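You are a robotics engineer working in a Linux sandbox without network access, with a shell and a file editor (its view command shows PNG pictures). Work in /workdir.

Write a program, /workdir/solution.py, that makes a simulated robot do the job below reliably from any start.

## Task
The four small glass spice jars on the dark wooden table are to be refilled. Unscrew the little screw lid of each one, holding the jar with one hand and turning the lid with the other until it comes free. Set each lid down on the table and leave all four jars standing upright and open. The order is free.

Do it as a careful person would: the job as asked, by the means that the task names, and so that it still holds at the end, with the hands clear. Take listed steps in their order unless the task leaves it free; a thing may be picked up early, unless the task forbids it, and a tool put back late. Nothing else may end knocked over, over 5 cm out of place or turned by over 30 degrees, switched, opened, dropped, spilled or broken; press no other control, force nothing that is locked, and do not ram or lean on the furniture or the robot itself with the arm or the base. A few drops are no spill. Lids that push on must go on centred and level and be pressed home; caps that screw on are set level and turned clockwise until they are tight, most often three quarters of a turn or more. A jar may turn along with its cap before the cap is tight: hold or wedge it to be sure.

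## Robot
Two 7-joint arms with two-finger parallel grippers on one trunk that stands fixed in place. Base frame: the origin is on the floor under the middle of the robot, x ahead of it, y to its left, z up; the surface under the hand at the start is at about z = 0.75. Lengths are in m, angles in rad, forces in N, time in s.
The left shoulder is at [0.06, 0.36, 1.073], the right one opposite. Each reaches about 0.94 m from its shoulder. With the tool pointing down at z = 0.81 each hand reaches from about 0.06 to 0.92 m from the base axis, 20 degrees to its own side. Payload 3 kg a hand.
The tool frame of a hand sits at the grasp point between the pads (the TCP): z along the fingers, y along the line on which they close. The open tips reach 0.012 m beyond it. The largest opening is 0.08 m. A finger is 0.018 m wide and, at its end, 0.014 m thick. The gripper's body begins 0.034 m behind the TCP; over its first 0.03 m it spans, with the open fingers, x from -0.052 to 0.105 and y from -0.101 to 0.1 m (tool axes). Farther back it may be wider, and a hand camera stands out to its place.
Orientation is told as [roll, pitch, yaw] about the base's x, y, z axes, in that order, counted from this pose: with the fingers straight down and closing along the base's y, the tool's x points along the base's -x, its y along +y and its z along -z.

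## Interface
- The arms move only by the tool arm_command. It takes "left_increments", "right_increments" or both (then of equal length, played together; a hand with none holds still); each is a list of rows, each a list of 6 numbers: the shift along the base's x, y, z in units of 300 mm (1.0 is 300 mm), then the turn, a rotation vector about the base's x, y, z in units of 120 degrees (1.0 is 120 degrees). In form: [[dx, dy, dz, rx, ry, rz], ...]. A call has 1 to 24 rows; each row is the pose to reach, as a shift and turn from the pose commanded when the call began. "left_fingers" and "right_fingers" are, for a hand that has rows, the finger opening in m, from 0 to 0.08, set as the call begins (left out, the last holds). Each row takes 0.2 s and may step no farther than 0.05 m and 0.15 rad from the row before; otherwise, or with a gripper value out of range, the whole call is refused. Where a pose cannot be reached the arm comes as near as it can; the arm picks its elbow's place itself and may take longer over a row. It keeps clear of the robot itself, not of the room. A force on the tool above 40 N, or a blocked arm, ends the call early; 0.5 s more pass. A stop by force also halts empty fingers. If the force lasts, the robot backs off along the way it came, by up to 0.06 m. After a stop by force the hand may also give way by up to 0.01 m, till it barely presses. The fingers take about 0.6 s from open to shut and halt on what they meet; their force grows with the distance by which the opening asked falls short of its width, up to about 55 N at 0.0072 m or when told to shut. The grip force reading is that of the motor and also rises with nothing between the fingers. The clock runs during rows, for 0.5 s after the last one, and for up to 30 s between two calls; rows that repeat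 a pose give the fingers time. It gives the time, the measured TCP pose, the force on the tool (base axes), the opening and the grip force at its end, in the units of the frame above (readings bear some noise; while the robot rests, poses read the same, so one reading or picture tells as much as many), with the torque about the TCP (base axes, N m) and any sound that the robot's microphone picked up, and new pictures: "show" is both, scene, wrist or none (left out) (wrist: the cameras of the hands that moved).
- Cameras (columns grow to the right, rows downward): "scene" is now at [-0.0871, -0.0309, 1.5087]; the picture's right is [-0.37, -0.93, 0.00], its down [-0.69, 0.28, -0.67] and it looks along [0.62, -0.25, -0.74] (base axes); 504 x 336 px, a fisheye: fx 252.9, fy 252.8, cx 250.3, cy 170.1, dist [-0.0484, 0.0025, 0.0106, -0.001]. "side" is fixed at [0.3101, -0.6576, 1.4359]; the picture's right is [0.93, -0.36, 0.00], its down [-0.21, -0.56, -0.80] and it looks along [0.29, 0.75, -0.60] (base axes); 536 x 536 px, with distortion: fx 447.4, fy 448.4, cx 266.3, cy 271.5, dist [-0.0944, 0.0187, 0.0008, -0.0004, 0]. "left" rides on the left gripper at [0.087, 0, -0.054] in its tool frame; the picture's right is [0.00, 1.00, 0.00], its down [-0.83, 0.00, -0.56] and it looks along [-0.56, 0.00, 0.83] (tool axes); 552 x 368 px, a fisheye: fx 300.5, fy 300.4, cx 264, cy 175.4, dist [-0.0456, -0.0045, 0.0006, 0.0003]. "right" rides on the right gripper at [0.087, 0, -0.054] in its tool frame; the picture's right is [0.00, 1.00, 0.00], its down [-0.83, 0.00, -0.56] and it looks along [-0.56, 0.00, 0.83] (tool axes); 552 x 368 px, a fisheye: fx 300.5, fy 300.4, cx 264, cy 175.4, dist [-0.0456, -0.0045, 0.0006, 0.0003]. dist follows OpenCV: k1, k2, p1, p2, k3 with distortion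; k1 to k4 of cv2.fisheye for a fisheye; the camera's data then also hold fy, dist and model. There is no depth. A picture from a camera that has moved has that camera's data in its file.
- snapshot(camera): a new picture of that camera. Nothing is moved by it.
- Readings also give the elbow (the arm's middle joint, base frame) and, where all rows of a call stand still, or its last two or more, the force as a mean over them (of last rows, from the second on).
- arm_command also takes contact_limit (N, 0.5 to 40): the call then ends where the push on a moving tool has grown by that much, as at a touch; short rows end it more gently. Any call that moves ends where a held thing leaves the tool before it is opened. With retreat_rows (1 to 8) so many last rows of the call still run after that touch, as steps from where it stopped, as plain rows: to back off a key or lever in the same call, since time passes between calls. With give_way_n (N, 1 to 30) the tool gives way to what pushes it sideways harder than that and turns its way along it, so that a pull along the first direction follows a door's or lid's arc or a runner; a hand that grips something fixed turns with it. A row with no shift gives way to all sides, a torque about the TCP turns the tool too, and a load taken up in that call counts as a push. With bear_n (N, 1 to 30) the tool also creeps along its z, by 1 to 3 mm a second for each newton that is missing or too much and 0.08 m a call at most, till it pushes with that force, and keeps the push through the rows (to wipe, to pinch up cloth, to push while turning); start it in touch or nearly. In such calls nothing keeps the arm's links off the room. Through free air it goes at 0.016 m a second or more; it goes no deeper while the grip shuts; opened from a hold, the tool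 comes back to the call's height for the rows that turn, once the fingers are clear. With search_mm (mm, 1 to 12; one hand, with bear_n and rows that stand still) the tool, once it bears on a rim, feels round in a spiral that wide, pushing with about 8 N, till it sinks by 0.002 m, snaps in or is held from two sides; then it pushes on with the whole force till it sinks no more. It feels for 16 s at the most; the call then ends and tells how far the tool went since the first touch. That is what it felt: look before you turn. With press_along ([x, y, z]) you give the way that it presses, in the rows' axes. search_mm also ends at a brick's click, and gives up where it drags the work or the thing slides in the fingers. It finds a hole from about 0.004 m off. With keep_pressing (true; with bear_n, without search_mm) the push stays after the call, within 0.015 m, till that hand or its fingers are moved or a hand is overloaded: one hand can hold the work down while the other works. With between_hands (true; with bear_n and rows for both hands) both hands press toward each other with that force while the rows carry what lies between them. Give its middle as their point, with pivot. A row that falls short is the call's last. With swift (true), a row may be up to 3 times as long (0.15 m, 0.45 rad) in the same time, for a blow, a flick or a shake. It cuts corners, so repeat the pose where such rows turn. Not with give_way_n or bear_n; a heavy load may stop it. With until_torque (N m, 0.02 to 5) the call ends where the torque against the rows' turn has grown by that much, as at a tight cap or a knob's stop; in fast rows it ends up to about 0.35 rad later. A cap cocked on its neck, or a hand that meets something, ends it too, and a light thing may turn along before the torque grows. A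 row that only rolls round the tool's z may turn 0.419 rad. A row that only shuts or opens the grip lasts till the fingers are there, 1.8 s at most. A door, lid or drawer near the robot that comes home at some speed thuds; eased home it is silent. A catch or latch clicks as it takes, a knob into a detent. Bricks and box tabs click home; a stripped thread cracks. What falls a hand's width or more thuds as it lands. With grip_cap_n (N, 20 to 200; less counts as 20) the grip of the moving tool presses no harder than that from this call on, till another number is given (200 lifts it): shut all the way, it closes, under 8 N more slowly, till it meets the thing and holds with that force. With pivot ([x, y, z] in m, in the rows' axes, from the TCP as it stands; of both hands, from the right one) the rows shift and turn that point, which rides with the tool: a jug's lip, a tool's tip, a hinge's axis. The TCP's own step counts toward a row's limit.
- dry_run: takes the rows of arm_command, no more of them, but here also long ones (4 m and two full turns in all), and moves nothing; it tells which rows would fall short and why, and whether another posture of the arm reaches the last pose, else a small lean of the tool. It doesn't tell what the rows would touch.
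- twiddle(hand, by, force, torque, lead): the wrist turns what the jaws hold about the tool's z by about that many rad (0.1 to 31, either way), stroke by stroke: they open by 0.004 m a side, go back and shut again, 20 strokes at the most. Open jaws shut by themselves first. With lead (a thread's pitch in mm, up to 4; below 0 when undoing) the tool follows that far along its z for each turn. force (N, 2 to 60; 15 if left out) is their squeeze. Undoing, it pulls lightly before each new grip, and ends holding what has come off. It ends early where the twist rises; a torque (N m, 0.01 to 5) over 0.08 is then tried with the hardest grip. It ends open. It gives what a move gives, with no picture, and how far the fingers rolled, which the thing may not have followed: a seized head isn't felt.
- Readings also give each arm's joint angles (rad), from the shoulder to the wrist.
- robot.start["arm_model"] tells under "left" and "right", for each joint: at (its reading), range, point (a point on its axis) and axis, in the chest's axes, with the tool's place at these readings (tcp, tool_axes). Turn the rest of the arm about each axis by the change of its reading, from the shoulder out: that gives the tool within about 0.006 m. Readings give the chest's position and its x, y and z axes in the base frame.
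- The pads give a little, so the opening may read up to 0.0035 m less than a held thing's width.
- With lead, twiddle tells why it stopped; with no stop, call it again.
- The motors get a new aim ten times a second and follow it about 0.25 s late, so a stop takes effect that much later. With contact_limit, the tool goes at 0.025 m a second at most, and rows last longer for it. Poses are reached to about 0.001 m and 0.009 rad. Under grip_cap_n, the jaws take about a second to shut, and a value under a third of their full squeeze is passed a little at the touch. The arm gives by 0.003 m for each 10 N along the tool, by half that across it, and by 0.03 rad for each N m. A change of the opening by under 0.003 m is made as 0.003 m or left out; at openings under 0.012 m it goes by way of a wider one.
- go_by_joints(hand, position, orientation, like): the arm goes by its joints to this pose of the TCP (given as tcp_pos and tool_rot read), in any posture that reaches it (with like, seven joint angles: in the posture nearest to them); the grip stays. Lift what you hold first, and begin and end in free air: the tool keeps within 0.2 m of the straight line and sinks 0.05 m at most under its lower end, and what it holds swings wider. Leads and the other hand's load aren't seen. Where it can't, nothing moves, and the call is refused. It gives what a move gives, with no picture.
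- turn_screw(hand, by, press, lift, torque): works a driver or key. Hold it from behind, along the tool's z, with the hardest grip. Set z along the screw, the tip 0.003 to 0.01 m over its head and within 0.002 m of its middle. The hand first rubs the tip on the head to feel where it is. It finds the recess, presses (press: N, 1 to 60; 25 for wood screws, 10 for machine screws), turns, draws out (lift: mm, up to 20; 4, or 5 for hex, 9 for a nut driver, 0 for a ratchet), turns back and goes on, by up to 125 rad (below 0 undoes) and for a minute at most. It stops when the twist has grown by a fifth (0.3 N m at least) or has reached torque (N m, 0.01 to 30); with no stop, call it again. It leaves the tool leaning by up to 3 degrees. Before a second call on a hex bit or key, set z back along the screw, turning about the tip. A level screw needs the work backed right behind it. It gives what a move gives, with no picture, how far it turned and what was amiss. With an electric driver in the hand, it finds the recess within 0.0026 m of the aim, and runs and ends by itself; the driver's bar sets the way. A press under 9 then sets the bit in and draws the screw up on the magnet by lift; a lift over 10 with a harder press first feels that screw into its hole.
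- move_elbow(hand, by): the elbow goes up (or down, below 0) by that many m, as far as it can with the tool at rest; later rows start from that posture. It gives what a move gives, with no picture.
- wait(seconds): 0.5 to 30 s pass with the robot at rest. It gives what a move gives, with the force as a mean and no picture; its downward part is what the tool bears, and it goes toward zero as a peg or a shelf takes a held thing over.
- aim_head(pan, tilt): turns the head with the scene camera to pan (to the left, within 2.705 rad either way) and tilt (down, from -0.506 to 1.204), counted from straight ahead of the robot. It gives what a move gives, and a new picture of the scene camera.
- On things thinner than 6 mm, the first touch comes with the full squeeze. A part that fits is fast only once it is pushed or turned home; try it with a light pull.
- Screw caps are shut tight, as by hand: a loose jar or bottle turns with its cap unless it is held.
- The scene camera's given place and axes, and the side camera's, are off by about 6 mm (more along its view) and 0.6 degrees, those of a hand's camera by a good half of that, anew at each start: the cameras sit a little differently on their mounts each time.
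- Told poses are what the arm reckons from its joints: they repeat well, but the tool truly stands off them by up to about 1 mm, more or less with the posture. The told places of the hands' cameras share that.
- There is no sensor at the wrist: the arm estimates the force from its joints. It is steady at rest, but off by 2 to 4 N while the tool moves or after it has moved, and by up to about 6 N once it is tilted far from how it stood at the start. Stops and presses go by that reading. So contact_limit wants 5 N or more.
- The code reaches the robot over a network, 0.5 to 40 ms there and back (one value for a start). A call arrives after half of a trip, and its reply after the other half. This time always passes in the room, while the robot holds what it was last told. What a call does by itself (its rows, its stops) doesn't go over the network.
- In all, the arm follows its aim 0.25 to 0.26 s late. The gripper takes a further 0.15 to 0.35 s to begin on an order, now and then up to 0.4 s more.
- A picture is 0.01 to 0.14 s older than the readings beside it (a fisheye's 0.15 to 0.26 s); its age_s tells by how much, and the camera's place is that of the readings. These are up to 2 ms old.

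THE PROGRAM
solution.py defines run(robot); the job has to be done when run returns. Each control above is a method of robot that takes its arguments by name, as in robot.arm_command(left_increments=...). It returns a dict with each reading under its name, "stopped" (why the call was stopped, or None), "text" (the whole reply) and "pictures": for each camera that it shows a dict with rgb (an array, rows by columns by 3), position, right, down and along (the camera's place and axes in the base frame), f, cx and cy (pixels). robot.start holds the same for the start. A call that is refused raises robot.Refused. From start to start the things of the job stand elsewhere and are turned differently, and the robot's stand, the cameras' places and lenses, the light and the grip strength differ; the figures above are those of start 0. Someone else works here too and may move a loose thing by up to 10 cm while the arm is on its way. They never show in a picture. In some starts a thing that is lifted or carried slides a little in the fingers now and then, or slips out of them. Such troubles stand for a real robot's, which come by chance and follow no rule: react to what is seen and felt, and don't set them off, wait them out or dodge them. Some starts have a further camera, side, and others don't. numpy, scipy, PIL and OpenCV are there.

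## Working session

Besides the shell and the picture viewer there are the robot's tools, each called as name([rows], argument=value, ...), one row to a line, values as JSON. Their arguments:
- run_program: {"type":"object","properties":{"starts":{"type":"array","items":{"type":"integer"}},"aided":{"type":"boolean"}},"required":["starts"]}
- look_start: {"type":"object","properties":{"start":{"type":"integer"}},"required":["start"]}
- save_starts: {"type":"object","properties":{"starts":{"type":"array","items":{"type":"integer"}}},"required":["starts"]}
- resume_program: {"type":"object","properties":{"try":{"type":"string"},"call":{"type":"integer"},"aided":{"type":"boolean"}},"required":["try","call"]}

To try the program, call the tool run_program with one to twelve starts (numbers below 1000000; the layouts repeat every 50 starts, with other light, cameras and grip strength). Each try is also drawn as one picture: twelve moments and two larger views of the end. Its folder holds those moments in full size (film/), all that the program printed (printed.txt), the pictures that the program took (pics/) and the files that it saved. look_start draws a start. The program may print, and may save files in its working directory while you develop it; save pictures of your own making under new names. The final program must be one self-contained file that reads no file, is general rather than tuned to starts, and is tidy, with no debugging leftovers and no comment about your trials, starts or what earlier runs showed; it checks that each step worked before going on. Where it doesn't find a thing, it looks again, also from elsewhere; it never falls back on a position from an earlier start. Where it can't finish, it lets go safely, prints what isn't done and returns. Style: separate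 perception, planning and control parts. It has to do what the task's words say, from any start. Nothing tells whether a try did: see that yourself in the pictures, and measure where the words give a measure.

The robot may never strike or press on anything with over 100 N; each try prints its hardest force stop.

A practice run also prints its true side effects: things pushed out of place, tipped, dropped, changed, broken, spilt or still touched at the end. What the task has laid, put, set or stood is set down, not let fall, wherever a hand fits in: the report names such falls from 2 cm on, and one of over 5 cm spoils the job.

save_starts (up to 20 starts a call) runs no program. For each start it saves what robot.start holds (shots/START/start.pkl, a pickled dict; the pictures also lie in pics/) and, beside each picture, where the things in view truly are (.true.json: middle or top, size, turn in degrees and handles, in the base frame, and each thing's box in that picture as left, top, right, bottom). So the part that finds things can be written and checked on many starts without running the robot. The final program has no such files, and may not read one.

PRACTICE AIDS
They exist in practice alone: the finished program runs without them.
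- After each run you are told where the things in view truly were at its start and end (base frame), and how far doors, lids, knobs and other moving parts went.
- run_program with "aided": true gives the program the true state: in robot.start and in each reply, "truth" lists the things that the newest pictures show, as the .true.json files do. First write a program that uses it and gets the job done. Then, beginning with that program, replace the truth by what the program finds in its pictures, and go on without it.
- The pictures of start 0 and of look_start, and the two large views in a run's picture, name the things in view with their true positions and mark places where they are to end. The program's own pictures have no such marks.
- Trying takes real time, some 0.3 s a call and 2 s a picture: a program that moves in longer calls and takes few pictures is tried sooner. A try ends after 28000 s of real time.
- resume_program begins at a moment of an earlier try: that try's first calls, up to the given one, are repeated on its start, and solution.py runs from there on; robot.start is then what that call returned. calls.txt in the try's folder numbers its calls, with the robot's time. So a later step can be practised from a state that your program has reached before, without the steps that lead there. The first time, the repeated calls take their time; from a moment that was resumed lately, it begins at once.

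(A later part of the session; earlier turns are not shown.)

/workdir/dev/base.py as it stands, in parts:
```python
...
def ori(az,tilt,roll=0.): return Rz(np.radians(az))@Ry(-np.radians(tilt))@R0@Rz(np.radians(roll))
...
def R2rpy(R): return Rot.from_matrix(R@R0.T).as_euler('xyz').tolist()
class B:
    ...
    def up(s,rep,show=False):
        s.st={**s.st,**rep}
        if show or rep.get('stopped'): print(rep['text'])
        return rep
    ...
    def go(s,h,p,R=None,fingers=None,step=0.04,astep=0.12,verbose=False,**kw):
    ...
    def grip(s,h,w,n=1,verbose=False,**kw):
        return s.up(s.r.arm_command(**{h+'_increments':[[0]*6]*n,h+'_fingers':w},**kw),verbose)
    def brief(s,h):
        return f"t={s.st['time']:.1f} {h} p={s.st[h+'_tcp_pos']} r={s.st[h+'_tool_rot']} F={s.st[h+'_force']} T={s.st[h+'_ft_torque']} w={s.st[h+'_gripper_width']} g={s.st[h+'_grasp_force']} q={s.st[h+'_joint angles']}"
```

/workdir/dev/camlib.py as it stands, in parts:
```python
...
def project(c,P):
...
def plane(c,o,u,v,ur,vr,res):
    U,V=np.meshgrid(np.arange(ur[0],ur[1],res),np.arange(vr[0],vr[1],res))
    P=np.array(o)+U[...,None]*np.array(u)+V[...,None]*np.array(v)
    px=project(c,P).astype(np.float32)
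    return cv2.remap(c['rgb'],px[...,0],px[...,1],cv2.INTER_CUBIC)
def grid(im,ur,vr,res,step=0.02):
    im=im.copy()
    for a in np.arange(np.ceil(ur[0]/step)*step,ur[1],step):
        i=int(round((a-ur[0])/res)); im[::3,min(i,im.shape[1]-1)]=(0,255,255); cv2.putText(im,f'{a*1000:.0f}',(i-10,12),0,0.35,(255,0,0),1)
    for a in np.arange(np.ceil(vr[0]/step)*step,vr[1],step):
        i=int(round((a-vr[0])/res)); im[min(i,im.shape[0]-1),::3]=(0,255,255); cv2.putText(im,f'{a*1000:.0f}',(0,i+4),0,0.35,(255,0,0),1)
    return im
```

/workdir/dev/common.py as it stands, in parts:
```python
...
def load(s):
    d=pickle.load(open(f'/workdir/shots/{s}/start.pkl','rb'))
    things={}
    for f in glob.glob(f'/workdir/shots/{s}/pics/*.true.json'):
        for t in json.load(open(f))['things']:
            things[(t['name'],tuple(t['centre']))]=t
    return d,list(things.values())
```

View /workdir/dev/t.png

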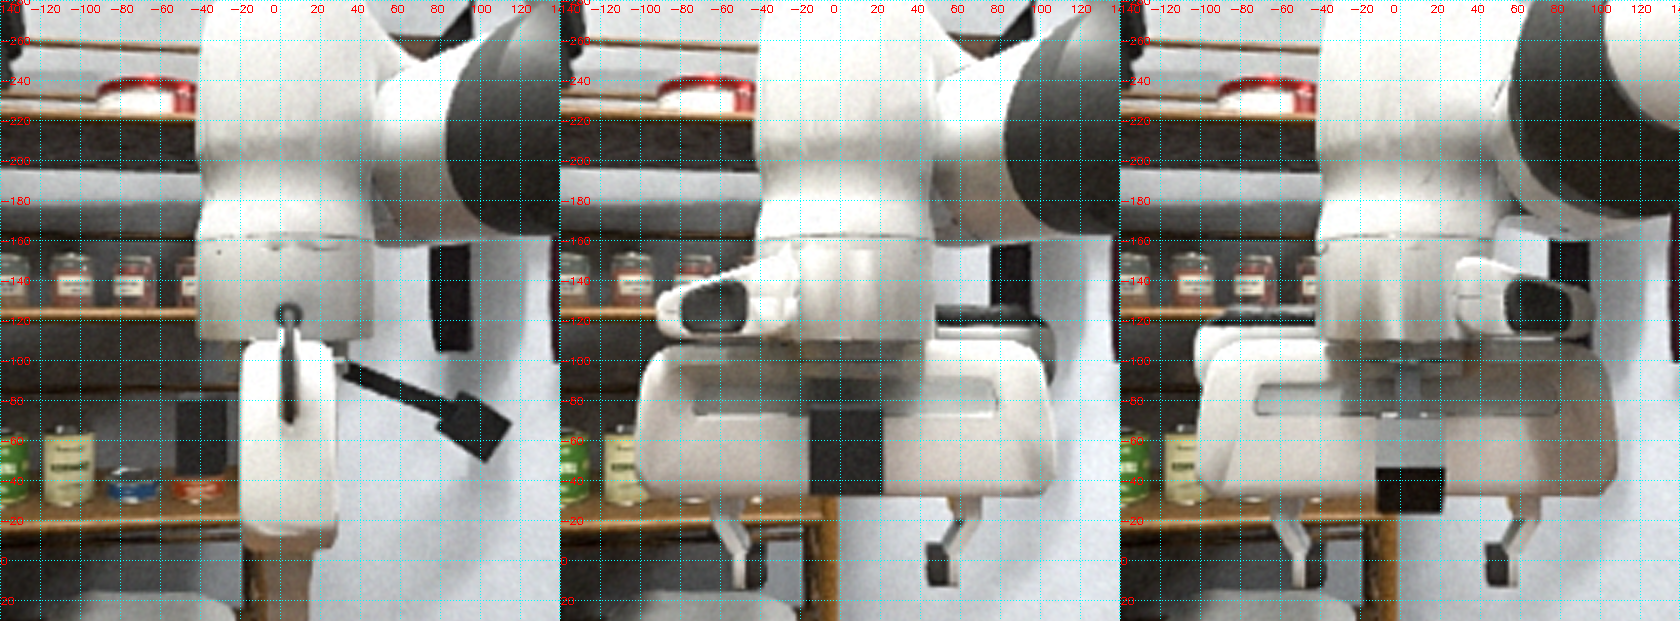

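View /workdir/runs/003_start6/pics/019_side.png

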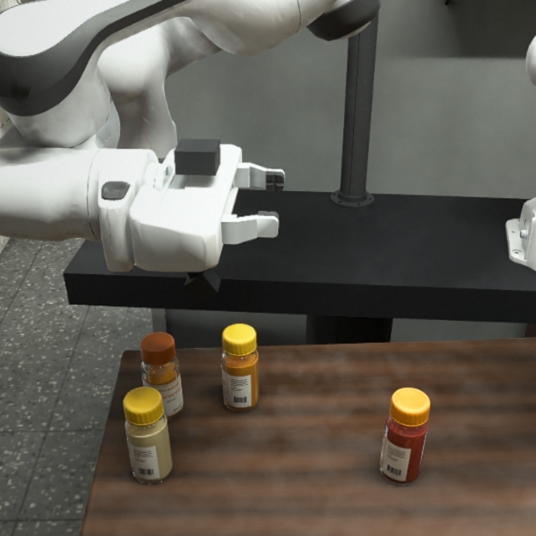

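```bash
cd /workdir/dev; cat > kin0.py <<'E'
import numpy as np
from base import *
def rod(a,t):
    K=np.array([[0,-a[2],a[1]],[a[2],0,-a[0]],[-a[1],a[0],0]])
    t=np.asarray(t)[...,None,None]
    return np.eye(3)+np.sin(t)*K+(1-np.cos(t))*(K@K)
class Arm:
    def __init__(s,st,h):
        m=st['arm_model'][h]; c=np.array(st['chest position']); s.h=h
        s.at=np.array(m['at']); s.lim=np.array(m['range']); s.P=np.array(m['point'])+c
        s.A=np.array(m['axis']); s.A/=np.linalg.norm(s.A,axis=1)[:,None]
        s.tcp=np.array(m['tcp'])+c; s.R=np.array(m['tool_axes']).T
    def links(s,q):
        q=np.atleast_2d(q); R=np.tile(np.eye(3),(len(q),1,1)); t=np.zeros((len(q),3)); out=[]
        for j in range(7):
            Rj=rod(s.A[j],q[:,j]-s.at[j]); tj=s.P[j]-Rj@s.P[j]
            t=t+np.einsum('nij,nj->ni',R,tj); R=R@Rj; out.append((R,t))
        return out
    def fk(s,q):
        R,t=s.links(q)[-1]; return R@s.tcp+t,R@s.R
E
python3 -c "
from kin0 import *; from common import *
np.set_printoptions(precision=4,suppress=True)
d,T=load(6)
for h in ('left','right'):
    a=Arm(d,h); L=a.links(np.zeros(7))
    print(h)
    for j in range(7):
        R,t=L[j]; print(j,R[0]@a.P[j]+t[0],R[0]@a.A[j])
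    print(a.fk(np.zeros(7)))
a=Arm(d,'right')
for q in ([1.539, 1.072, -1.562, 2.534, 2.349, 2.4, -2.197],[1.993, 0.607, -1.517, 2.276, 0.752, 0.979, 1.58],[0.209, 0.047, 0.328, 2.325, -0.024, 0.775, 0.553]):
    p,R=a.fk(q); print(p,R2rpy(R[0]))
for s in range(40):
    d,T=load(s)
    print(s,[(t['name'],t['centre'],t['size'],t['yaw']) for t in T if t['name'] in('pumpkin','quince crate','walnut crate')])
"

```

```text
left
0 [0.0599 0.3599 1.073 ] [ 0.  0. -1.]
1 [0.0599 0.3599 1.073 ] [0.0001 1.     0.    ]
2 [0.0599 0.3599 1.389 ] [ 0.  0. -1.]
3 [0.1424 0.36   1.389 ] [ 0.0001  1.     -0.0001]
4 [0.0599 0.3599 1.773 ] [-0.     -0.0001 -1.    ]
5 [0.0599 0.3599 1.773 ] [ 0.0001  1.     -0.0001]
6 [-0.028   0.3599  1.88  ] [-0.0001 -0.0001 -1.    ]
(array([[-0.0281,  0.36  ,  1.98  ]]), array([[[ 1.    , -0.    ,  0.0001],
        [ 0.    ,  1.    ,  0.0001],
        [-0.0001, -0.0001,  1.    ]]]))
right
0 [ 0.0599 -0.3601  1.073 ] [0. 0. 1.]
1 [ 0.0599 -0.3601  1.073 ] [-0.  1.  0.]
2 [ 0.0599 -0.3601  1.3891] [0.0001 0.     1.    ]
3 [ 0.1425 -0.3601  1.389 ] [0. 1. 0.]
4 [ 0.06   -0.3601  1.773 ] [ 0.     -0.0001  1.    ]
5 [ 0.06   -0.3601  1.773 ] [0.0001 1.     0.    ]
6 [-0.0279 -0.3601  1.8801] [ 0.0001 -0.0001  1.    ]
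(array([[-0.0279, -0.3601,  1.9801]]), array([[[ 1.    ,  0.0002,  0.0001],
        [-0.0002,  1.    , -0.0001],
        [-0.0001,  0.0001,  1.    ]]]))
[[ 0.5007 -0.1212  1.0402]] [1.118494891936908, -1.5636723923640365, 0.45657395805033146]
[[ 0.5006 -0.0997  0.9597]] [0.002585579912903757, -0.0023398827436498237, -1.5723184218805422]
[[ 0.4991 -0.0992  0.9601]] [-0.0029069889915899496, 0.001593194393099795, 0.0009215406946490941]
0 [('pumpkin', [0.502, 0.543, 0.837], [0.21, 0.21, 0.175], -86.0)]
1 []
2 []
3 [('pumpkin', [0.558, 0.428, 0.837], [0.21, 0.21, 0.175], -96.0)]
4 [('pumpkin', [0.547, 0.471, 0.837], [0.21, 0.21, 0.175], -92.0)]
5 [('quince crate', [0.879, 0.346, 0.8], [0.42, 0.29, 0.1], -90.0), ('pumpkin', [0.489, 0.447, 0.837], [0.21, 0.21, 0.175], -90.0)]
6 [('walnut crate', [0.894, 0.033, 0.785], [0.28, 0.2, 0.07], -83.0)]
7 [('pumpkin', [0.476, 0.528, 0.837], [0.21, 0.21, 0.175], -89.0)]
8 [('pumpkin', [0.482, 0.555, 0.837], [0.21, 0.21, 0.175], -86.0)]
9 [('pumpkin', [0.511, 0.469, 0.837], [0.21, 0.21, 0.175], -86.0)]
10 [('pumpkin', [0.455, 0.496, 0.837], [0.21, 0.21, 0.175], -85.0)]
11 [('pumpkin', [0.512, 0.426, 0.837], [0.21, 0.21, 0.175], -92.0)]
12 [('pumpkin', [0.531, 0.478, 0.837], [0.21, 0.21, 0.175], -90.0), ('quince crate', [0.921, 0.378, 0.8], [0.42, 0.29, 0.1], -90.0)]
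13 [('pumpkin', [0.476, 0.446, 0.837], [0.21, 0.21, 0.175], -91.0)]
14 [('pumpkin', [0.511, 0.35, 0.837], [0.21, 0.21, 0.175], -91.0), ('quince crate', [0.899, 0.244, 0.8], [0.42, 0.29, 0.1], -91.0)]
15 [('pumpkin', [0.473, 0.541, 0.837], [0.21, 0.21, 0.175], -87.0)]
16 [('pumpkin', [0.488, 0.462, 0.837], [0.21, 0.21, 0.175], -87.0), ('quince crate', [0.883, 0.385, 0.8], [0.42, 0.29, 0.1], -87.0)]
17 [('pumpkin', [0.421, 0.525, 0.837], [0.21, 0.21, 0.175], -85.0)]
18 [('pumpkin', [0.52, 0.48, 0.837], [0.21, 0.21, 0.175], -88.0)]
19 [('pumpkin', [0.429, 0.506, 0.837], [0.21, 0.21, 0.175], -83.0), ('quince crate', [0.828, 0.454, 0.8], [0.42, 0.29, 0.1], -83.0)]
20 [('pumpkin', [0.532, 0.479, 0.837], [0.21, 0.21, 0.175], -96.0)]
21 [('pumpkin', [0.544, 0.479, 0.837], [0.21, 0.21, 0.175], -88.0)]
22 [('pumpkin', [0.497, 0.414, 0.837], [0.21, 0.21, 0.175], -91.0), ('walnut crate', [0.897, -0.114, 0.785], [0.28, 0.2, 0.07], -91.0)]
23 []
24 [('pumpkin', [0.442, 0.448, 0.837], [0.21, 0.21, 0.175], -88.0), ('quince crate', [0.836, 0.364, 0.8], [0.42, 0.29, 0.1], -88.0)]
25 [('pumpkin', [0.486, 0.462, 0.837], [0.21, 0.21, 0.175], -89.0)]
26 [('pumpkin', [0.514, 0.35, 0.837], [0.21, 0.21, 0.175], -97.0), ('quince crate', [0.889, 0.204, 0.8], [0.42, 0.29, 0.1], -97.0)]
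27 [('pumpkin', [0.51, 0.453, 0.837], [0.21, 0.21, 0.175], -96.0), ('quince crate', [0.888, 0.316, 0.8], [0.42, 0.29, 0.1], -96.0)]
28 [('walnut crate', [0.907, -0.072, 0.785], [0.28, 0.2, 0.07], -94.0)]
29 [('pumpkin', [0.545, 0.44, 0.837], [0.21, 0.21, 0.175], -90.0)]
30 [('pumpkin', [0.48, 0.492, 0.837], [0.21, 0.21, 0.175], -91.0)]
31 [('pumpkin', [0.538, 0.454, 0.837], [0.21, 0.21, 0.175], -88.0)]
32 [('pumpkin', [0.493, 0.546, 0.837], [0.21, 0.21, 0.175], -87.0)]
33 [('pumpkin', [0.52, 0.502, 0.837], [0.21, 0.21, 0.175], -83.0)]
34 [('pumpkin', [0.503, 0.484, 0.837], [0.21, 0.21, 0.175], -85.0)]
35 [('pumpkin', [0.535, 0.488, 0.837], [0.21, 0.21, 0.175], -93.0), ('quince crate', [0.918, 0.365, 0.8], [0.42, 0.29, 0.1], -93.0)]
36 [('pumpkin', [0.478, 0.445, 0.837], [0.21, 0.21, 0.175], -88.0)]
37 []
38 [('pumpkin', [0.455, 0.46, 0.837], [0.21, 0.21, 0.175], -89.0), ('walnut crate', [0.878, -0.049, 0.785], [0.28, 0.2, 0.07], -89.0)]
39 [('pumpkin', [0.541, 0.465, 0.837], [0.21, 0.21, 0.175], -95.0)]
```

```bash
cd /workdir/dev; cat > room.py <<'E'
from camlib import *; from common import *
def frame(T):
    p=[t for t in T if t['name']=='pumpkin']
    if not p: return None
    a=np.radians(p[0]['yaw']+90); return np.array(p[0]['centre'][:2]),np.array([[np.cos(a),-np.sin(a)],[np.sin(a),np.cos(a)]])
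if __name__=='__main__':
    J=[];acc=[];rob=[]
    for s in range(40):
        d,T=load(s); f=frame(T)
        if f is None: continue
        o,R=f
        J+=[(np.array(t['centre'][:2])-o)@R for t in T if t['name']=='spice jar']; rob.append(-o@R)
        acc.append(plane(d['pictures']['scene'],[*o,0.75],[*-R[:,1],0],[*-R[:,0],0],(-0.5,1.6),(-0.9,0.7),0.002))
    M=np.median(acc,0).astype(np.uint8)
    M=cv2.convertScaleAbs(M,alpha=1.5)
    for j in J: cv2.circle(M,(int((-j[1]+0.5)/0.002),int((-j[0]+0.9)/0.002)),10,(0,255,0),1)
    for j in rob: cv2.circle(M,(int((-j[1]+0.5)/0.002),int((-j[0]+0.9)/0.002)),3,(255,0,0),-1)
    cv2.imwrite('t.png',grid(M,(-0.5,1.6),(-0.9,0.7),0.002,0.2)[...,::-1])
E
python3 room.py
```

```text
(no output)
```

View /workdir/dev/t.png

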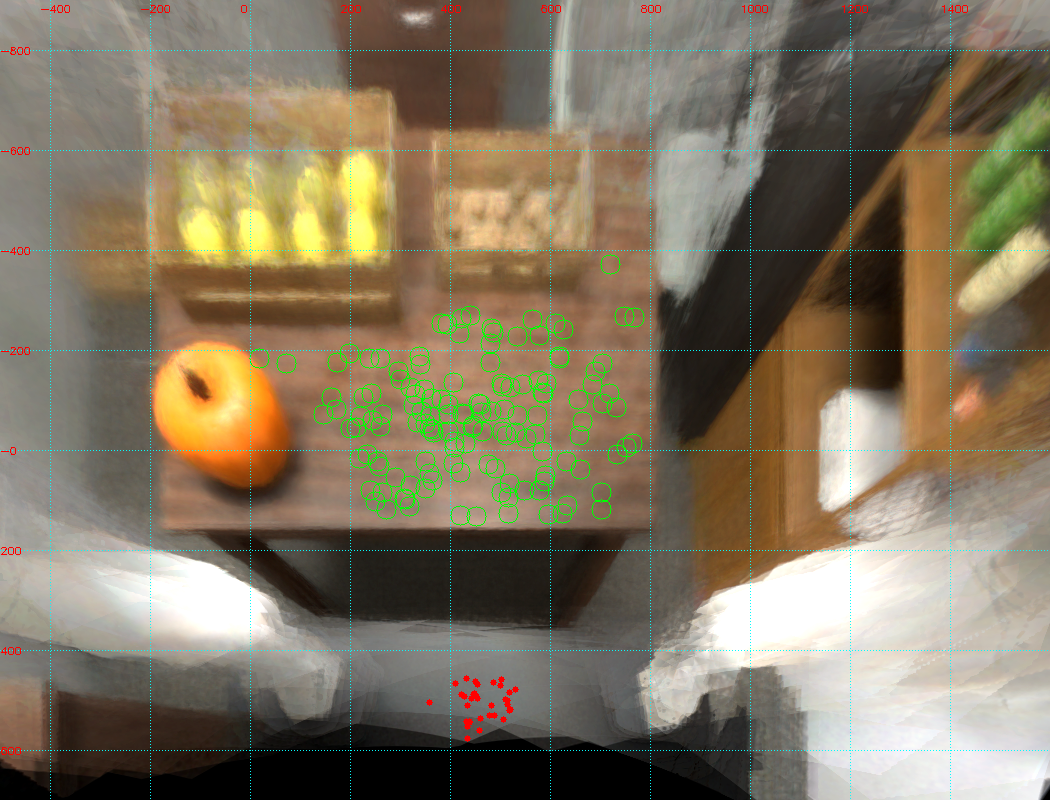

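```bash
cd /workdir/dev; cat > kin.py <<'E'
import numpy as np
def rot(axis,t):
    t=np.asarray(t,float); c,s=np.cos(t),np.sin(t); M=np.zeros(t.shape+(3,3))
    i,j=(axis+1)%3,(axis+2)%3
    M[...,axis,axis]=1; M[...,i,i]=c; M[...,j,j]=c; M[...,i,j]=-s; M[...,j,i]=s
    return M
def chain(a,b,r,n):
    a,b=np.array(a,float),np.array(b,float); rr=np.linspace(*(r if isinstance(r,tuple) else (r,r)),n)
    return np.c_[np.linspace(a,b,n),rr]
E_=np.array([0.0825,0,0.316]); W_=np.array([0,0,0.7]); T_=np.array([-0.088,0,0.907])
PIV=[np.zeros(3),np.zeros(3),np.zeros(3),E_,W_,W_,T_]; AX=[2,1,2,1,2,1,2]
LINKS={0:np.vstack([chain([0,0,-0.28],[0,0,0],0.07,6),chain([0,-0.065,0],[0,0.065,0],0.062,3)]),
 2:np.vstack([chain([0,0,0.08],[0,0,0.24],0.062,4),chain([0.04,0,0.28],[0.04,0,0.28],0.065,1)]),
 3:np.vstack([chain([0.0825,-0.055,0.316],[0.0825,0.055,0.316],0.06,3),chain([0.04,0,0.36],[0,0,0.41],0.064,2)]),
 4:np.vstack([chain([0,0,0.45],[0,0.01,0.52],0.058,3),chain([0,0.055,0.56],[0,0.09,0.64],0.04,3),chain([0,0.04,0.7],[0,0.075,0.7],0.056,2)]),
 5:np.vstack([chain([0,0,0.7],[-0.045,0,0.69],0.053,2),chain([-0.088,0,0.66],[-0.088,0,0.77],0.046,5)])}
class Arm:
    def __init__(s,st,h):
        m=st['arm_model'][h]; s.h=h; s.S=np.array(m['point'][0])+np.array(st['chest position'])
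        s.sg=np.ones(7)
        if m['axis'][0][2]<0: s.sg[[0,2,4,6]]=-1
        s.lim=np.array(m['range']); s.side=s.sg[0]
    def frames(s,q):
        q=np.atleast_2d(q)*s.sg; R=np.tile(np.eye(3),(len(q),1,1)); t=np.tile(s.S,(len(q),1)); out=[]
        for j in range(7):
            Rj=rot(AX[j],q[:,j]); t=t+np.einsum('nij,nj->ni',R,PIV[j]-Rj@PIV[j]); R=R@Rj; out.append((R,t))
        return out
    def fk(s,q):
        R,t=s.frames(q)[-1]; return R@T_+t,R
    def spheres(s,q):
        F=s.frames(q); C=[];r=[]
        for j,L in LINKS.items():
            R,t=F[j]; C.append(np.einsum('nij,kj->nki',R,L[:,:3]*[1,s.side,1])+t[:,None]); r.append(L[:,3])
        return np.concatenate(C,1),np.concatenate(r)
    def margin(s,q): return np.minimum(q-s.lim[:,0],s.lim[:,1]-q).min(-1)
    def ik(s,p,R,n=96):
        q7=np.linspace(*s.lim[6],n)*s.sg[6]
        R6=R@rot(2,-q7); W=p+R6@(W_-T_); v6=np.einsum('nji,nj->ni',R6,s.S-W)
        a=np.linalg.norm(E_); b=np.linalg.norm(W_-E_); c=(a*a+b*b-(v6**2).sum(1))/(2*a*b)
        ok=np.abs(c)<1
        q4=np.pi-np.arccos(np.clip(c,-1,1))+np.arctan2(E_[0],E_[2])+np.arctan2(E_[0],W_[2]-E_[2])
        v4=rot(1,-q4)@(-E_)+(E_-W_); s5=-v6[:,1]/v4[:,0]; ok&=np.abs(s5)<1; a5=np.arcsin(np.clip(s5,-1,1)); out=[]
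        for q5 in (a5,np.pi-a5):
            q6=np.arctan2(v4[:,0]*np.cos(q5),v4[:,2])-np.arctan2(v6[:,0],v6[:,2])
            M=R6@rot(1,-q6)@rot(2,-q5)@rot(1,-q4)
            for k in (1,-1):
                q2=k*np.arccos(np.clip(M[:,2,2],-1,1)); q1=np.arctan2(k*M[:,1,2],k*M[:,0,2]); q3=np.arctan2(k*M[:,2,1],-k*M[:,2,0])
                out.append((np.stack([q1,q2,q3,q4,q5,q6,q7],1)*s.sg)[ok])
        q=np.vstack(out); mid=s.lim.mean(1); q=(q-mid+np.pi)%(2*np.pi)-np.pi+mid
        return q[s.margin(q)>0]
E
python3 -c "
from kin import *; from base import *; from common import *; from camlib import *
np.set_printoptions(precision=3,suppress=True,linewidth=150)
ims=[]
for s in (4,10,12,8):
  d,T=load(s); c=d['pictures']['side']; im=c['rgb'].copy()
  for h in ('left','right'):
    a=Arm(d,h); q=np.array(d[h+'_joint angles']); p,R=a.fk(q)
    Q=a.ik(p[0],R[0],400); print(p,d[h+'_tcp_pos'],len(Q),np.abs(Q-q).max(1).min(),np.abs(a.fk(Q)[0]-p).max())
    C,r=a.spheres(q)
    for x,rr in zip(C[0],r):
        z=(x-c['position'])@c['along']
        if z>0.1 and np.linalg.norm(x-c['position'])<1.5*z: cv2.circle(im,tuple(project(c,x).astype(int)),int(c['f']*rr/z),(0,200,0),1)
  ims.append(im)
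cv2.imwrite('t.png',np.vstack([np.hstack(ims[:2]),np.hstack(ims[2:])])[...,::-1])
"

```

```text
[[0.523 0.385 0.989]] [0.5234, 0.3853, 0.9891] 248 0.020654895188655112 9.992007221626409e-16
[[ 0.406 -0.061  1.072]] [0.4055, -0.0611, 1.0718] 241 0.004711067319990603 4.440892098500626e-16
[[0.478 0.242 1.054]] [0.4778, 0.2423, 1.0539] 252 0.020234994043793142 8.881784197001252e-16
[[ 0.648 -0.257  1.02 ]] [0.6478, -0.2569, 1.0206] 202 0.03151251957381909 8.881784197001252e-16
[[0.58  0.272 1.021]] [0.5799, 0.2715, 1.0202] 237 0.10414762312217409 1.9761969838327786e-14
[[ 0.532 -0.202  1.015]] [0.5322, -0.2017, 1.0151] 241 0.07644856449511653 8.881784197001252e-16
[[0.561 0.262 1.089]] [0.5618, 0.2618, 1.0895] 245 0.0006021897226938522 8.881784197001252e-16
[[ 0.495 -0.236  1.024]] [0.4948, -0.2363, 1.0243] 247 0.017565635284320008 8.881784197001252e-16
```

View /workdir/dev/t.png

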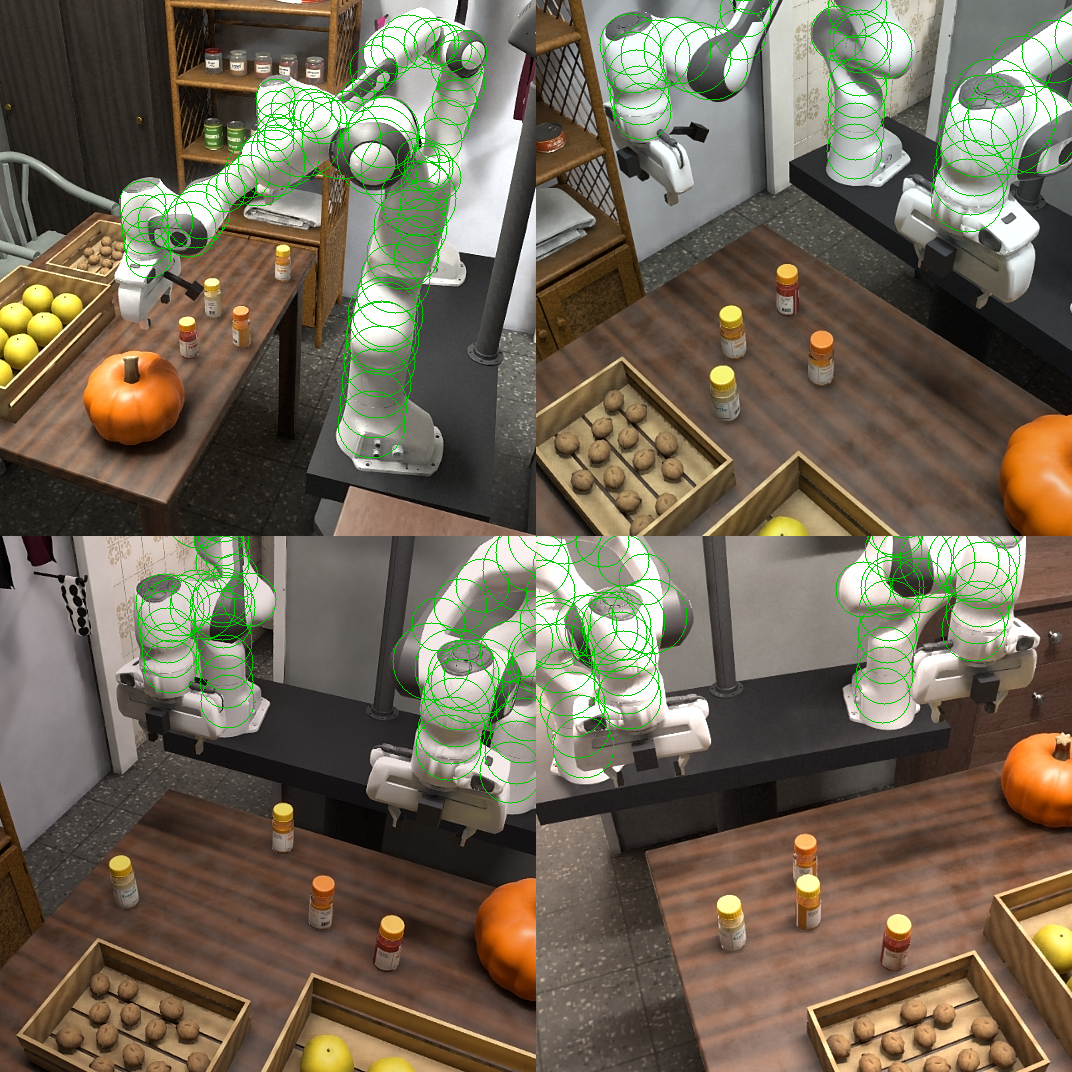

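```bash
cd /workdir/dev; cat > feas.py <<'E'
from kin import *; from base import *; from common import *
np.set_printoptions(precision=2,suppress=True,linewidth=170)
d,T=load(0); A={h:Arm(d,h) for h in('left','right')}
def best(h,p,R,zmin=0.762):
    a=A[h]; Q=a.ik(np.array(p),R,200)
    if not len(Q): return None
    C,r=a.spheres(Q); low=(C[...,2]-r)[:,9:].min(1)
    ok=(low>zmin)&((C[...,1]+r)[:,9:].max(1)<0.66)&((C[...,1]-r)[:,9:].min(1)>-0.66)&(Q[:,3]>0.75)
    if not ok.any(): return None
    Q=Q[ok]; m=a.margin(Q); i=m.argmax(); return m[i],Q[i]
if __name__=='__main__':
  for x in (0.35,0.45,0.55,0.65,0.75,0.82):
    for y in (-0.3,-0.2,-0.1,0,0.1,0.2,0.3):
        s=''
        for al in range(-30,151,15):
            b=best('right',[x,y,0.812],ori(al,87,180)); s+=' .  ' if b is None else f'{b[0]:.1f} '
        s+=' | '
        for al in range(-30,151,15):
            b=[best('left',[x,y,0.847],ori(al+180+k,18)) for k in(-35,35)]; s+=' .  ' if None in b else f'{min(b[0][0],b[1][0]):.1f} '
        print(f'{x:.2f} {y:5.2f} ',s)
    print()
  for al in (0,30,60,90,120): print(al,best('right',[0.55,0,0.812],ori(al,87,180)))
E
python3 feas.py
```

```text
0.35 -0.30  0.2 0.1 0.1 0.1 0.1 0.1 0.2 0.4 0.5 0.7 0.8 0.9 0.9  | 0.6 0.7 0.7 0.8 0.8 0.9 0.9 1.0 1.0 1.0 1.0 0.9 0.8 
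0.35 -0.20  0.4 0.3 0.2 0.2 0.2 0.1 0.2 0.3 0.4 0.5 0.7 0.8 0.9  | 0.8 0.9 1.0 1.1 1.1 1.0 1.0 1.0 1.0 1.0 1.0 1.0 1.0 
0.35 -0.10  0.6 0.5 0.4 0.3 0.3 0.2 0.3 0.3 0.4 0.5 0.7 0.9 1.0  | 0.9 0.9 0.9 0.9 0.8 0.8 0.7 0.7 0.7 0.7 0.7 0.7 0.7 
0.35  0.00  0.9 0.7 0.6 0.5 0.5 0.4 0.4 0.5 0.5 0.6 0.8 0.9 0.9  | 0.7 0.7 0.7 0.6 0.6 0.5 0.5 0.5 0.5 0.5 0.5 0.5 0.5 
0.35  0.10  0.9 0.9 0.9 0.8 0.7 0.5 0.3 0.6 0.7 0.8 0.9 0.9 0.8  | 0.5 0.5 0.5 0.4 0.4 0.3 0.3 0.3 0.4 0.4 0.3 0.3 0.3 
0.35  0.20  0.6 0.8 0.9 0.9 0.8 0.5 0.3 0.4 0.7 0.9 0.9 0.8 0.7  | 0.3 0.4 0.3 0.3 0.2 0.2 0.2 0.3 0.3 0.2 0.2 0.3 0.3 
0.35  0.30   .  0.5 0.6 0.8 0.8 0.6 0.3 0.3 0.6 0.8 0.7 0.6 0.4  | 0.2 0.3 0.3 0.2 0.2 0.1 0.2 0.2 0.2 0.2 0.1 0.2 0.3 

0.45 -0.30  0.4 0.4 0.3 0.2 0.3 0.3 0.4 0.6 0.7 0.9 1.0 0.9 0.8  |  .   .   .   .   .  0.6 0.7 0.8 0.8 0.9 0.9 0.9 0.8 
0.45 -0.20  0.5 0.4 0.4 0.3 0.3 0.3 0.4 0.5 0.6 0.8 1.0 0.9 0.8  | 0.7 0.8 0.9 0.9 0.9 1.0 1.0 1.0 1.0 1.0 1.0 1.0 1.0 
0.45 -0.10  0.7 0.6 0.5 0.5 0.4 0.4 0.5 0.6 0.7 0.8 1.0 0.9 0.8  | 0.7 0.9 1.0 1.1 1.0 1.0 1.0 0.9 0.9 0.9 0.9 0.9 0.9 
0.45  0.00  0.9 0.8 0.7 0.7 0.5 0.3 0.6 0.7 0.8 0.9 0.9 0.8 0.7  | 0.8 0.9 0.9 0.9 0.8 0.8 0.7 0.7 0.7 0.7 0.7 0.7 0.7 
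0.45  0.10  0.8 0.9 1.0 0.8 0.6 0.3 0.4 0.7 0.9 0.9 0.9 0.8 0.6  | 0.7 0.7 0.7 0.7 0.6 0.6 0.6 0.5 0.5 0.5 0.5 0.5 0.5 
0.45  0.20  0.6 0.7 0.8 0.8 0.6 0.3 0.3 0.5 0.8 0.8 0.8 0.6 0.4  | 0.7 0.6 0.6 0.6 0.5 0.5 0.4 0.4 0.4 0.4 0.4 0.4 0.4 
0.45  0.30   .  0.4 0.6 0.7 0.7 0.4 0.2 0.5 0.7 0.7 0.6 0.4  .   | 0.5 0.5 0.5 0.5 0.5 0.4 0.4 0.4 0.3 0.3 0.3 0.4 0.3 

0.55 -0.30  0.6 0.6 0.4 0.3 0.5 0.6 0.7 0.8 1.0 0.9 0.8 0.7 0.6  |  .   .   .   .   .   .   .   .   .  0.6 0.7 0.6 0.6 
0.55 -0.20  0.7 0.7 0.6 0.4 0.4 0.6 0.7 0.8 0.9 0.9 0.8 0.7 0.6  |  .   .   .   .  0.6 0.7 0.8 0.8 0.9 0.9 0.9 0.9 0.9 
0.55 -0.10  0.9 0.8 0.7 0.5 0.3 0.5 0.7 0.8 0.9 0.9 0.8 0.7 0.5  | 0.6 0.7 0.8 0.9 0.9 1.0 1.0 1.0 1.0 1.0 1.0 1.0 1.0 
0.55  0.00  0.9 0.9 0.8 0.6 0.3 0.4 0.6 0.9 0.9 0.9 0.8 0.6 0.4  | 0.6 0.7 0.9 1.0 1.1 1.0 1.0 1.0 1.0 0.9 0.9 0.9 0.9 
0.55  0.10  0.7 0.8 0.9 0.7 0.4 0.2 0.5 0.8 0.9 0.8 0.7 0.5  .   | 0.6 0.7 0.9 1.0 0.9 0.9 0.8 0.8 0.8 0.8 0.8 0.8 0.8 
0.55  0.20  0.4 0.6 0.7 0.7 0.5 0.2 0.4 0.7 0.8 0.7 0.5  .   .   | 0.5 0.7 0.8 0.9 0.8 0.8 0.7 0.7 0.7 0.7 0.7 0.7 0.7 
0.55  0.30   .   .  0.5 0.6 0.6 0.3 0.3 0.6 0.6 0.5  .   .   .   | 0.5 0.6 0.7 0.8 0.8 0.8 0.7 0.7 0.6 0.6 0.6 0.6 0.6 

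0.65 -0.30  0.8 0.6 0.3 0.3 0.6 0.9 1.0 0.8 0.8 0.7 0.5  .   .   |  .   .   .   .   .   .   .   .   .   .   .   .   .  
0.65 -0.20  0.9 0.8 0.5 0.3 0.4 0.7 0.9 0.9 0.8 0.7 0.5  .   .   |  .   .   .   .   .   .   .   .   .  0.6 0.7 0.7 0.7 
0.65 -0.10  0.9 0.9 0.6 0.3 0.3 0.6 0.8 0.9 0.8 0.7 0.5  .   .   |  .   .   .   .   .  0.6 0.7 0.8 0.8 0.9 0.9 0.9 0.9 
0.65  0.00  0.8 0.8 0.7 0.5 0.2 0.4 0.7 0.8 0.8 0.7 0.5  .   .   | 0.4 0.6 0.7 0.8 0.8 0.9 0.9 1.0 1.0 1.0 1.0 1.0 1.0 
0.65  0.10  0.5 0.7 0.8 0.6 0.3 0.3 0.6 0.7 0.7 0.6 0.3  .   .   | 0.4 0.6 0.7 0.8 0.9 1.0 1.0 1.1 1.1 1.1 1.0 1.0 1.0 
0.65  0.20   .  0.4 0.6 0.6 0.4 0.2 0.5 0.6 0.6 0.4  .   .   .   | 0.3 0.5 0.7 0.8 0.9 1.0 1.1 1.0 1.0 1.0 0.9 0.9 0.9 
0.65  0.30   .   .   .  0.3 0.4 0.2 0.3 0.4  .   .   .   .   .   | 0.5 0.5 0.6 0.8 0.9 1.0 1.0 1.0 1.0 0.9 0.9 0.9 0.9 

0.75 -0.30  0.8 0.5 0.3 0.3 0.6 0.8 0.8 0.6 0.5  .   .   .   .   |  .   .   .   .   .   .   .   .   .   .   .   .   .  
0.75 -0.20  0.8 0.7 0.4 0.2 0.5 0.7 0.8 0.7 0.6 0.3  .   .   .   |  .   .   .   .   .   .   .   .   .   .   .   .   .  
0.75 -0.10  0.7 0.8 0.6 0.3 0.3 0.6 0.8 0.7 0.6 0.3  .   .   .   |  .   .   .   .   .   .   .   .   .   .   .  0.6 0.6 
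0.75  0.00  0.6 0.7 0.7 0.4 0.2 0.5 0.7 0.7 0.5  .   .   .   .   |  .   .   .   .   .   .   .   .  0.6 0.7 0.8 0.8 0.8 
0.75  0.10   .  0.5 0.6 0.5 0.2 0.4 0.6 0.5 0.4  .   .   .   .   | 0.1 0.3  .   .   .  0.6 0.7 0.7 0.8 0.9 0.9 0.9 1.0 
0.75  0.20   .   .   .  0.4 0.3 0.3 0.4 0.1  .   .   .   .   .   | 0.2 0.3 0.5 0.6 0.7 0.8 0.8 0.8 0.9 0.9 1.0 1.0 1.0 
0.75  0.30   .   .   .   .   .   .   .   .   .   .   .   .   .   | 0.3 0.3 0.4 0.6 0.7 0.8 0.8 0.9 0.9 1.0 1.0 1.0 1.0 

0.82 -0.30  0.7 0.5 0.2 0.3 0.6 0.7 0.6 0.5  .   .   .   .   .   |  .   .   .   .   .   .   .   .   .   .   .   .   .  
0.82 -0.20  0.7 0.6 0.4 0.2 0.5 0.7 0.7 0.5  .   .   .   .   .   |  .   .   .   .   .   .   .   .   .   .   .   .   .  
0.82 -0.10  0.6 0.6 0.5 0.2 0.4 0.6 0.6 0.5  .   .   .   .   .   |  .   .   .   .   .   .   .   .   .   .   .   .   .  
0.82  0.00  0.3 0.5 0.5 0.4 0.3 0.5 0.5 0.4  .   .   .   .   .   |  .   .   .   .   .   .   .   .   .   .   .   .  0.5 
0.82  0.10   .   .  0.3 0.4 0.2 0.4 0.3  .   .   .   .   .   .   |  .   .   .   .   .   .   .   .   .   .  0.6 0.7 0.7 
0.82  0.20   .   .   .   .   .   .   .   .   .   .   .   .   .   |  .   .   .   .   .   .   .   .   .  0.6 0.7 0.8 0.8 
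0.82  0.30   .   .   .   .   .   .   .   .   .   .   .   .   .   |  .   .   .   .   .   .   .   .  0.6 0.7 0.7 0.8 0.9 

0 (np.float64(0.8382749795234195), array([ 1.47,  0.85, -0.59,  2.13, -2.02,  1.03, -0.02]))
30 (np.float64(0.3303133982321662), array([ 1.95,  1.39, -1.03,  2.21, -2.53,  0.89,  0.9 ]))
60 (np.float64(0.6348087477178155), array([-0.51,  1.09,  0.9 ,  2.16,  2.22,  0.82, -0.37]))
90 (np.float64(0.9468209242310428), array([0.28, 0.78, 0.05, 2.02, 1.84, 1.38, 0.32]))
120 (np.float64(0.7593130794928753), array([ 0.33,  0.97, -0.05,  1.63,  1.37,  1.68,  0.52]))
```

```bash
cd /workdir/dev; cat > e2.py <<'E'
def truth(b,c):
    return [(t['name'],t['centre'],t['yaw'],t['tilt']) for t in b.st['truth'] if t['name'] in('lid','spice jar') and np.linalg.norm(np.array(t['centre'][:2])-c[:2])<0.06]
def gj(b,A,h,p,R):
    a=A[h]; Q=a.ik(np.array(p),R,200); q0=np.array(b.st[h+'_joint angles'])
    cost=np.linalg.norm(Q-q0,axis=1)-2*np.minimum(a.margin(Q),0.7)
    q=Q[cost.argmin()]; print('like',q.round(2))
    r=b.up(b.r.go_by_joints(hand=h,position=list(map(float,p)),orientation=R2rpy(R),like=q.tolist())); print(r['text'][:200]); print(b.brief(h))
def turn(b,h,ang,up=0.,n=None,**kw):
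    n=n or int(np.ceil(abs(ang)/0.12))
    rows=[[0,0,up*k/n/0.3,0,0,ang*k/n/np.radians(120)] for k in range(1,n+1)]
    return b.up(b.r.arm_command(**{h+'_increments':rows},**kw))
def run(robot):
    b=B(robot); A={h:Arm(b.st,h) for h in('left','right')}
    c=np.array([0.494,-0.224,0]); al=90; u=np.array([np.cos(np.radians(al)),np.sin(np.radians(al)),0])
    RH=ori(al,88,180); Z=np.array([0,0,1.])
    gj(b,A,'right',c-0.035*u+0.96*Z,RH)
    b.go('right',c-0.035*u+0.813*Z,RH,step=0.025); print(b.brief('right'))
    robot.snapshot(camera='right')
    b.go('right',c-0.002*u+0.813*Z,RH,step=0.01); print(b.brief('right'))
    b.grip('right',0.0); print(b.brief('right'),truth(b,c))
    RL=ori(al+180-40,18)
    gj(b,A,'left',c+0.97*Z+0.04*u,RL)
    b.go('left',c+0.90*Z+0.015*u,RL,step=0.02,fingers=0.06); print(b.brief('left'))
    robot.snapshot(camera='left')
    b.go('left',c+0.848*Z,RL,step=0.01); print(b.brief('left'))
    robot.snapshot(camera='side'); robot.snapshot(camera='right')
    for i in range(9):
        b.grip('left',0.0); print('shut',b.brief('left'),truth(b,c))
        if i==0:
            for k in range(4):
                turn(b,'left',np.radians(5),n=2); print('  ',b.brief('left'),b.st['right_ft_torque'],truth(b,c))
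            turn(b,'left',np.radians(60),0.0005)
        else: turn(b,'left',np.radians(80),0.0007)
        print('turned',b.brief('left'),b.st['right_ft_torque'],b.st['right_force'],truth(b,c))
        if i==0: robot.snapshot(camera='side'); robot.snapshot(camera='right')
        turn(b,'left',0,0.004,n=3); print('  pull',b.brief('left'),b.st['right_force'],truth(b,c))
        turn(b,'left',0,-0.004,n=2)
        b.grip('left',0.055)
        turn(b,'left',np.radians(-80))
    b.grip('left',0.0)
    turn(b,'left',0,0.03,n=6); print('  lift',b.brief('left'),b.st['right_force'],truth(b,c))
    robot.snapshot(camera='side'); robot.snapshot(camera='right'); robot.snapshot(camera='left')
E
cat base.py kin.py e2.py > ../solution.py
```

```text
(no output)
```

run_program(starts=[7], aided=true)

```text
start 7: the program ran to its end; ended at 115 s after 76 calls; force stops 0; side effects: spice jar is still touched; spice jar/cap is still touched; picture: runs/004_start7/film.png
truly, at the start (base frame, m): spice jar middle [0.494, -0.224, 0.8], turned 105.0 degrees; spice jar middle [0.36, -0.099, 0.8], turned -22.0 degrees; spice jar middle [0.523, 0.164, 0.8], turned -139.0 degrees; spice jar middle [0.673, -0.088, 0.8], turned 169.0 degrees; lid middle [0.494, -0.224, 0.844], turned 105.0 degrees; lid middle [0.523, 0.164, 0.844], turned -139.0 degrees; lid middle [0.36, -0.099, 0.844], turned -22.0 degrees; lid middle [0.673, -0.088, 0.844], turned 169.0 degrees; quince middle [0.825, 0.292, 0.795], turned -172.0 degrees; walnut middle [0.835, 0.035, 0.772], turned -96.0 degrees; walnut middle [0.854, 0.077, 0.771], turned -77.0 degrees; quince middle [0.822, 0.388, 0.797], turned -155.0 degrees; walnut middle [0.897, 0.122, 0.772], turned 70.0 degrees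; walnut middle [0.876, 0.033, 0.771], turned -169.0 degrees; quince middle [0.918, 0.293, 0.797], turned -20.0 degrees; pumpkin middle [0.476, 0.528, 0.837], turned -89.0 degrees
truly, at the end (base frame, m): spice jar middle [0.494, -0.221, 0.801], turned 155.0 degrees; spice jar middle [0.36, -0.099, 0.8], turned -22.0 degrees; spice jar middle [0.523, 0.164, 0.8], turned -139.0 degrees; spice jar middle [0.673, -0.088, 0.8], turned 169.0 degrees; lid middle [0.494, -0.224, 0.878], turned 76.0 degrees; lid middle [0.36, -0.099, 0.844], turned -22.0 degrees; lid middle [0.673, -0.088, 0.844], turned 169.0 degrees; walnut middle [0.849, -0.094, 0.771], turned 31.0 degrees; walnut middle [0.835, -0.048, 0.771], turned -179.0 degrees; lid middle [0.523, 0.164, 0.844], turned -139.0 degrees; walnut middle [0.835, 0.035, 0.772], turned -96.0 degrees
6, 0.705, 0.058, 1.728, -0.12, 0.398, 0.143] [-0.06, 0.03, -0.05] [0.0, -0.2, 1.7] [('spice jar', [0.494, -0.221, 0.801], 155.0, 4), ('lid', [0.495, -0.224, 0.85], -83.0, 4)]
  pull t=85.6 left p=[0.4938, -0.2242, 0.8558] r=[-0.003, -0.314, -0.878] F=[0.9, -1.3, 0.9] T=[0.19, 0.12, -0.06] w=0.0392 g=44.0 q=[0.874, 0.7, 0.059, 1.728, -0.12, 0.403, 0.14] [0.3, 0.2, 1.9] [('spice jar', [0.494, -0.221, 0.801], 155.0, 4), ('lid', [0.494, -0.224, 0.853], -83.0, 4)]
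shut t=92.2 left p=[0.494, -0.2241, 0.8521] r=[-0.002, -0.314, -2.276] F=[3.5, 0.1, -1.3] T=[-0.01, 0.41, 0.03] w=0.0388 g=43.9 q=[0.396, 0.915, 0.62, 1.478, -0.225, 0.834, -1.326] [('spice jar', [0.494, -0.221, 0.801], 155.0, 4), ('lid', [0.494, -0.224, 0.848], -83.0, 4)]
turned t=95.1 left p=[0.4942, -0.2239, 0.8532] r=[0.002, -0.31, -0.876] F=[1.0, 0.5, 0.3] T=[-0.13, 0.0, 0.05] w=0.0388 g=44.2 q=[0.869, 0.705, 0.066, 1.724, -0.14, 0.407, 0.155] [-0.09, -0.02, -0.09] [-1.0, 0.6, 2.1] [('spice jar', [0.494, -0.221, 0.801], 155.0, 4), ('lid', [0.494, -0.224, 0.85], -3.0, 4)]
  pull t=96.2 left p=[0.4937, -0.2241, 0.857] r=[0.0, -0.309, -0.878] F=[0.4, -0.4, 0.9] T=[-0.02, 0.1, -0.06] w=0.0388 g=44.1 q=[0.866, 0.698, 0.07, 1.726, -0.138, 0.412, 0.152] [-0.3, 0.5, 1.7] [('spice jar', [0.494, -0.221, 0.801], 155.0, 4), ('lid', [0.494, -0.224, 0.853], -3.0, 4)]
shut t=102.6 left p=[0.4942, -0.2239, 0.8534] r=[-0.002, -0.313, -2.272] F=[3.4, 1.7, 0.3] T=[-0.17, 0.34, -0.01] w=0.0381 g=43.6 q=[0.387, 0.915, 0.63, 1.482, -0.237, 0.833, -1.316] [('spice jar', [0.494, -0.221, 0.801], 155.0, 4), ('lid', [0.494, -0.224, 0.848], -3.0, 4)]
turned t=105.5 left p=[0.494, -0.224, 0.8543] r=[-0.003, -0.316, -0.875] F=[1.1, 1.2, 1.1] T=[-0.14, 0.09, 0.09] w=0.0381 g=44.5 q=[0.855, 0.703, 0.08, 1.728, -0.152, 0.398, 0.162] [0.0, 0.03, -0.1] [0.1, -0.3, 1.3] [('spice jar', [0.494, -0.221, 0.801], 155.0, 4), ('lid', [0.495, -0.224, 0.85], 77.0, 4)]
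  pull t=106.6 left p=[0.4938, -0.2243, 0.8576] r=[-0.003, -0.316, -0.878] F=[1.9, -1.0, 1.1] T=[0.03, 0.12, 0.07] w=0.0381 g=44.1 q=[0.852, 0.698, 0.084, 1.73, -0.15, 0.405, 0.159] [0.0, -0.4, 1.8] [('spice jar', [0.494, -0.221, 0.801], 155.0, 4), ('lid', [0.495, -0.224, 0.853], 77.0, 4)]
  lift t=114.9 left p=[0.4939, -0.224, 0.8837] r=[0.002, -0.309, -2.274] F=[2.7, 0.1, -1.5] T=[-0.11, 0.43, -0.24] w=0.0381 g=43.5 q=[0.37, 0.869, 0.658, 1.487, -0.236, 0.874, -1.304] [0.1, 0.5, 1.3] [('spice jar', [0.494, -0.221, 0.801], 155.0, 4), ('lid', [0.494, -0.224, 0.878], 76.0, 3)]
```

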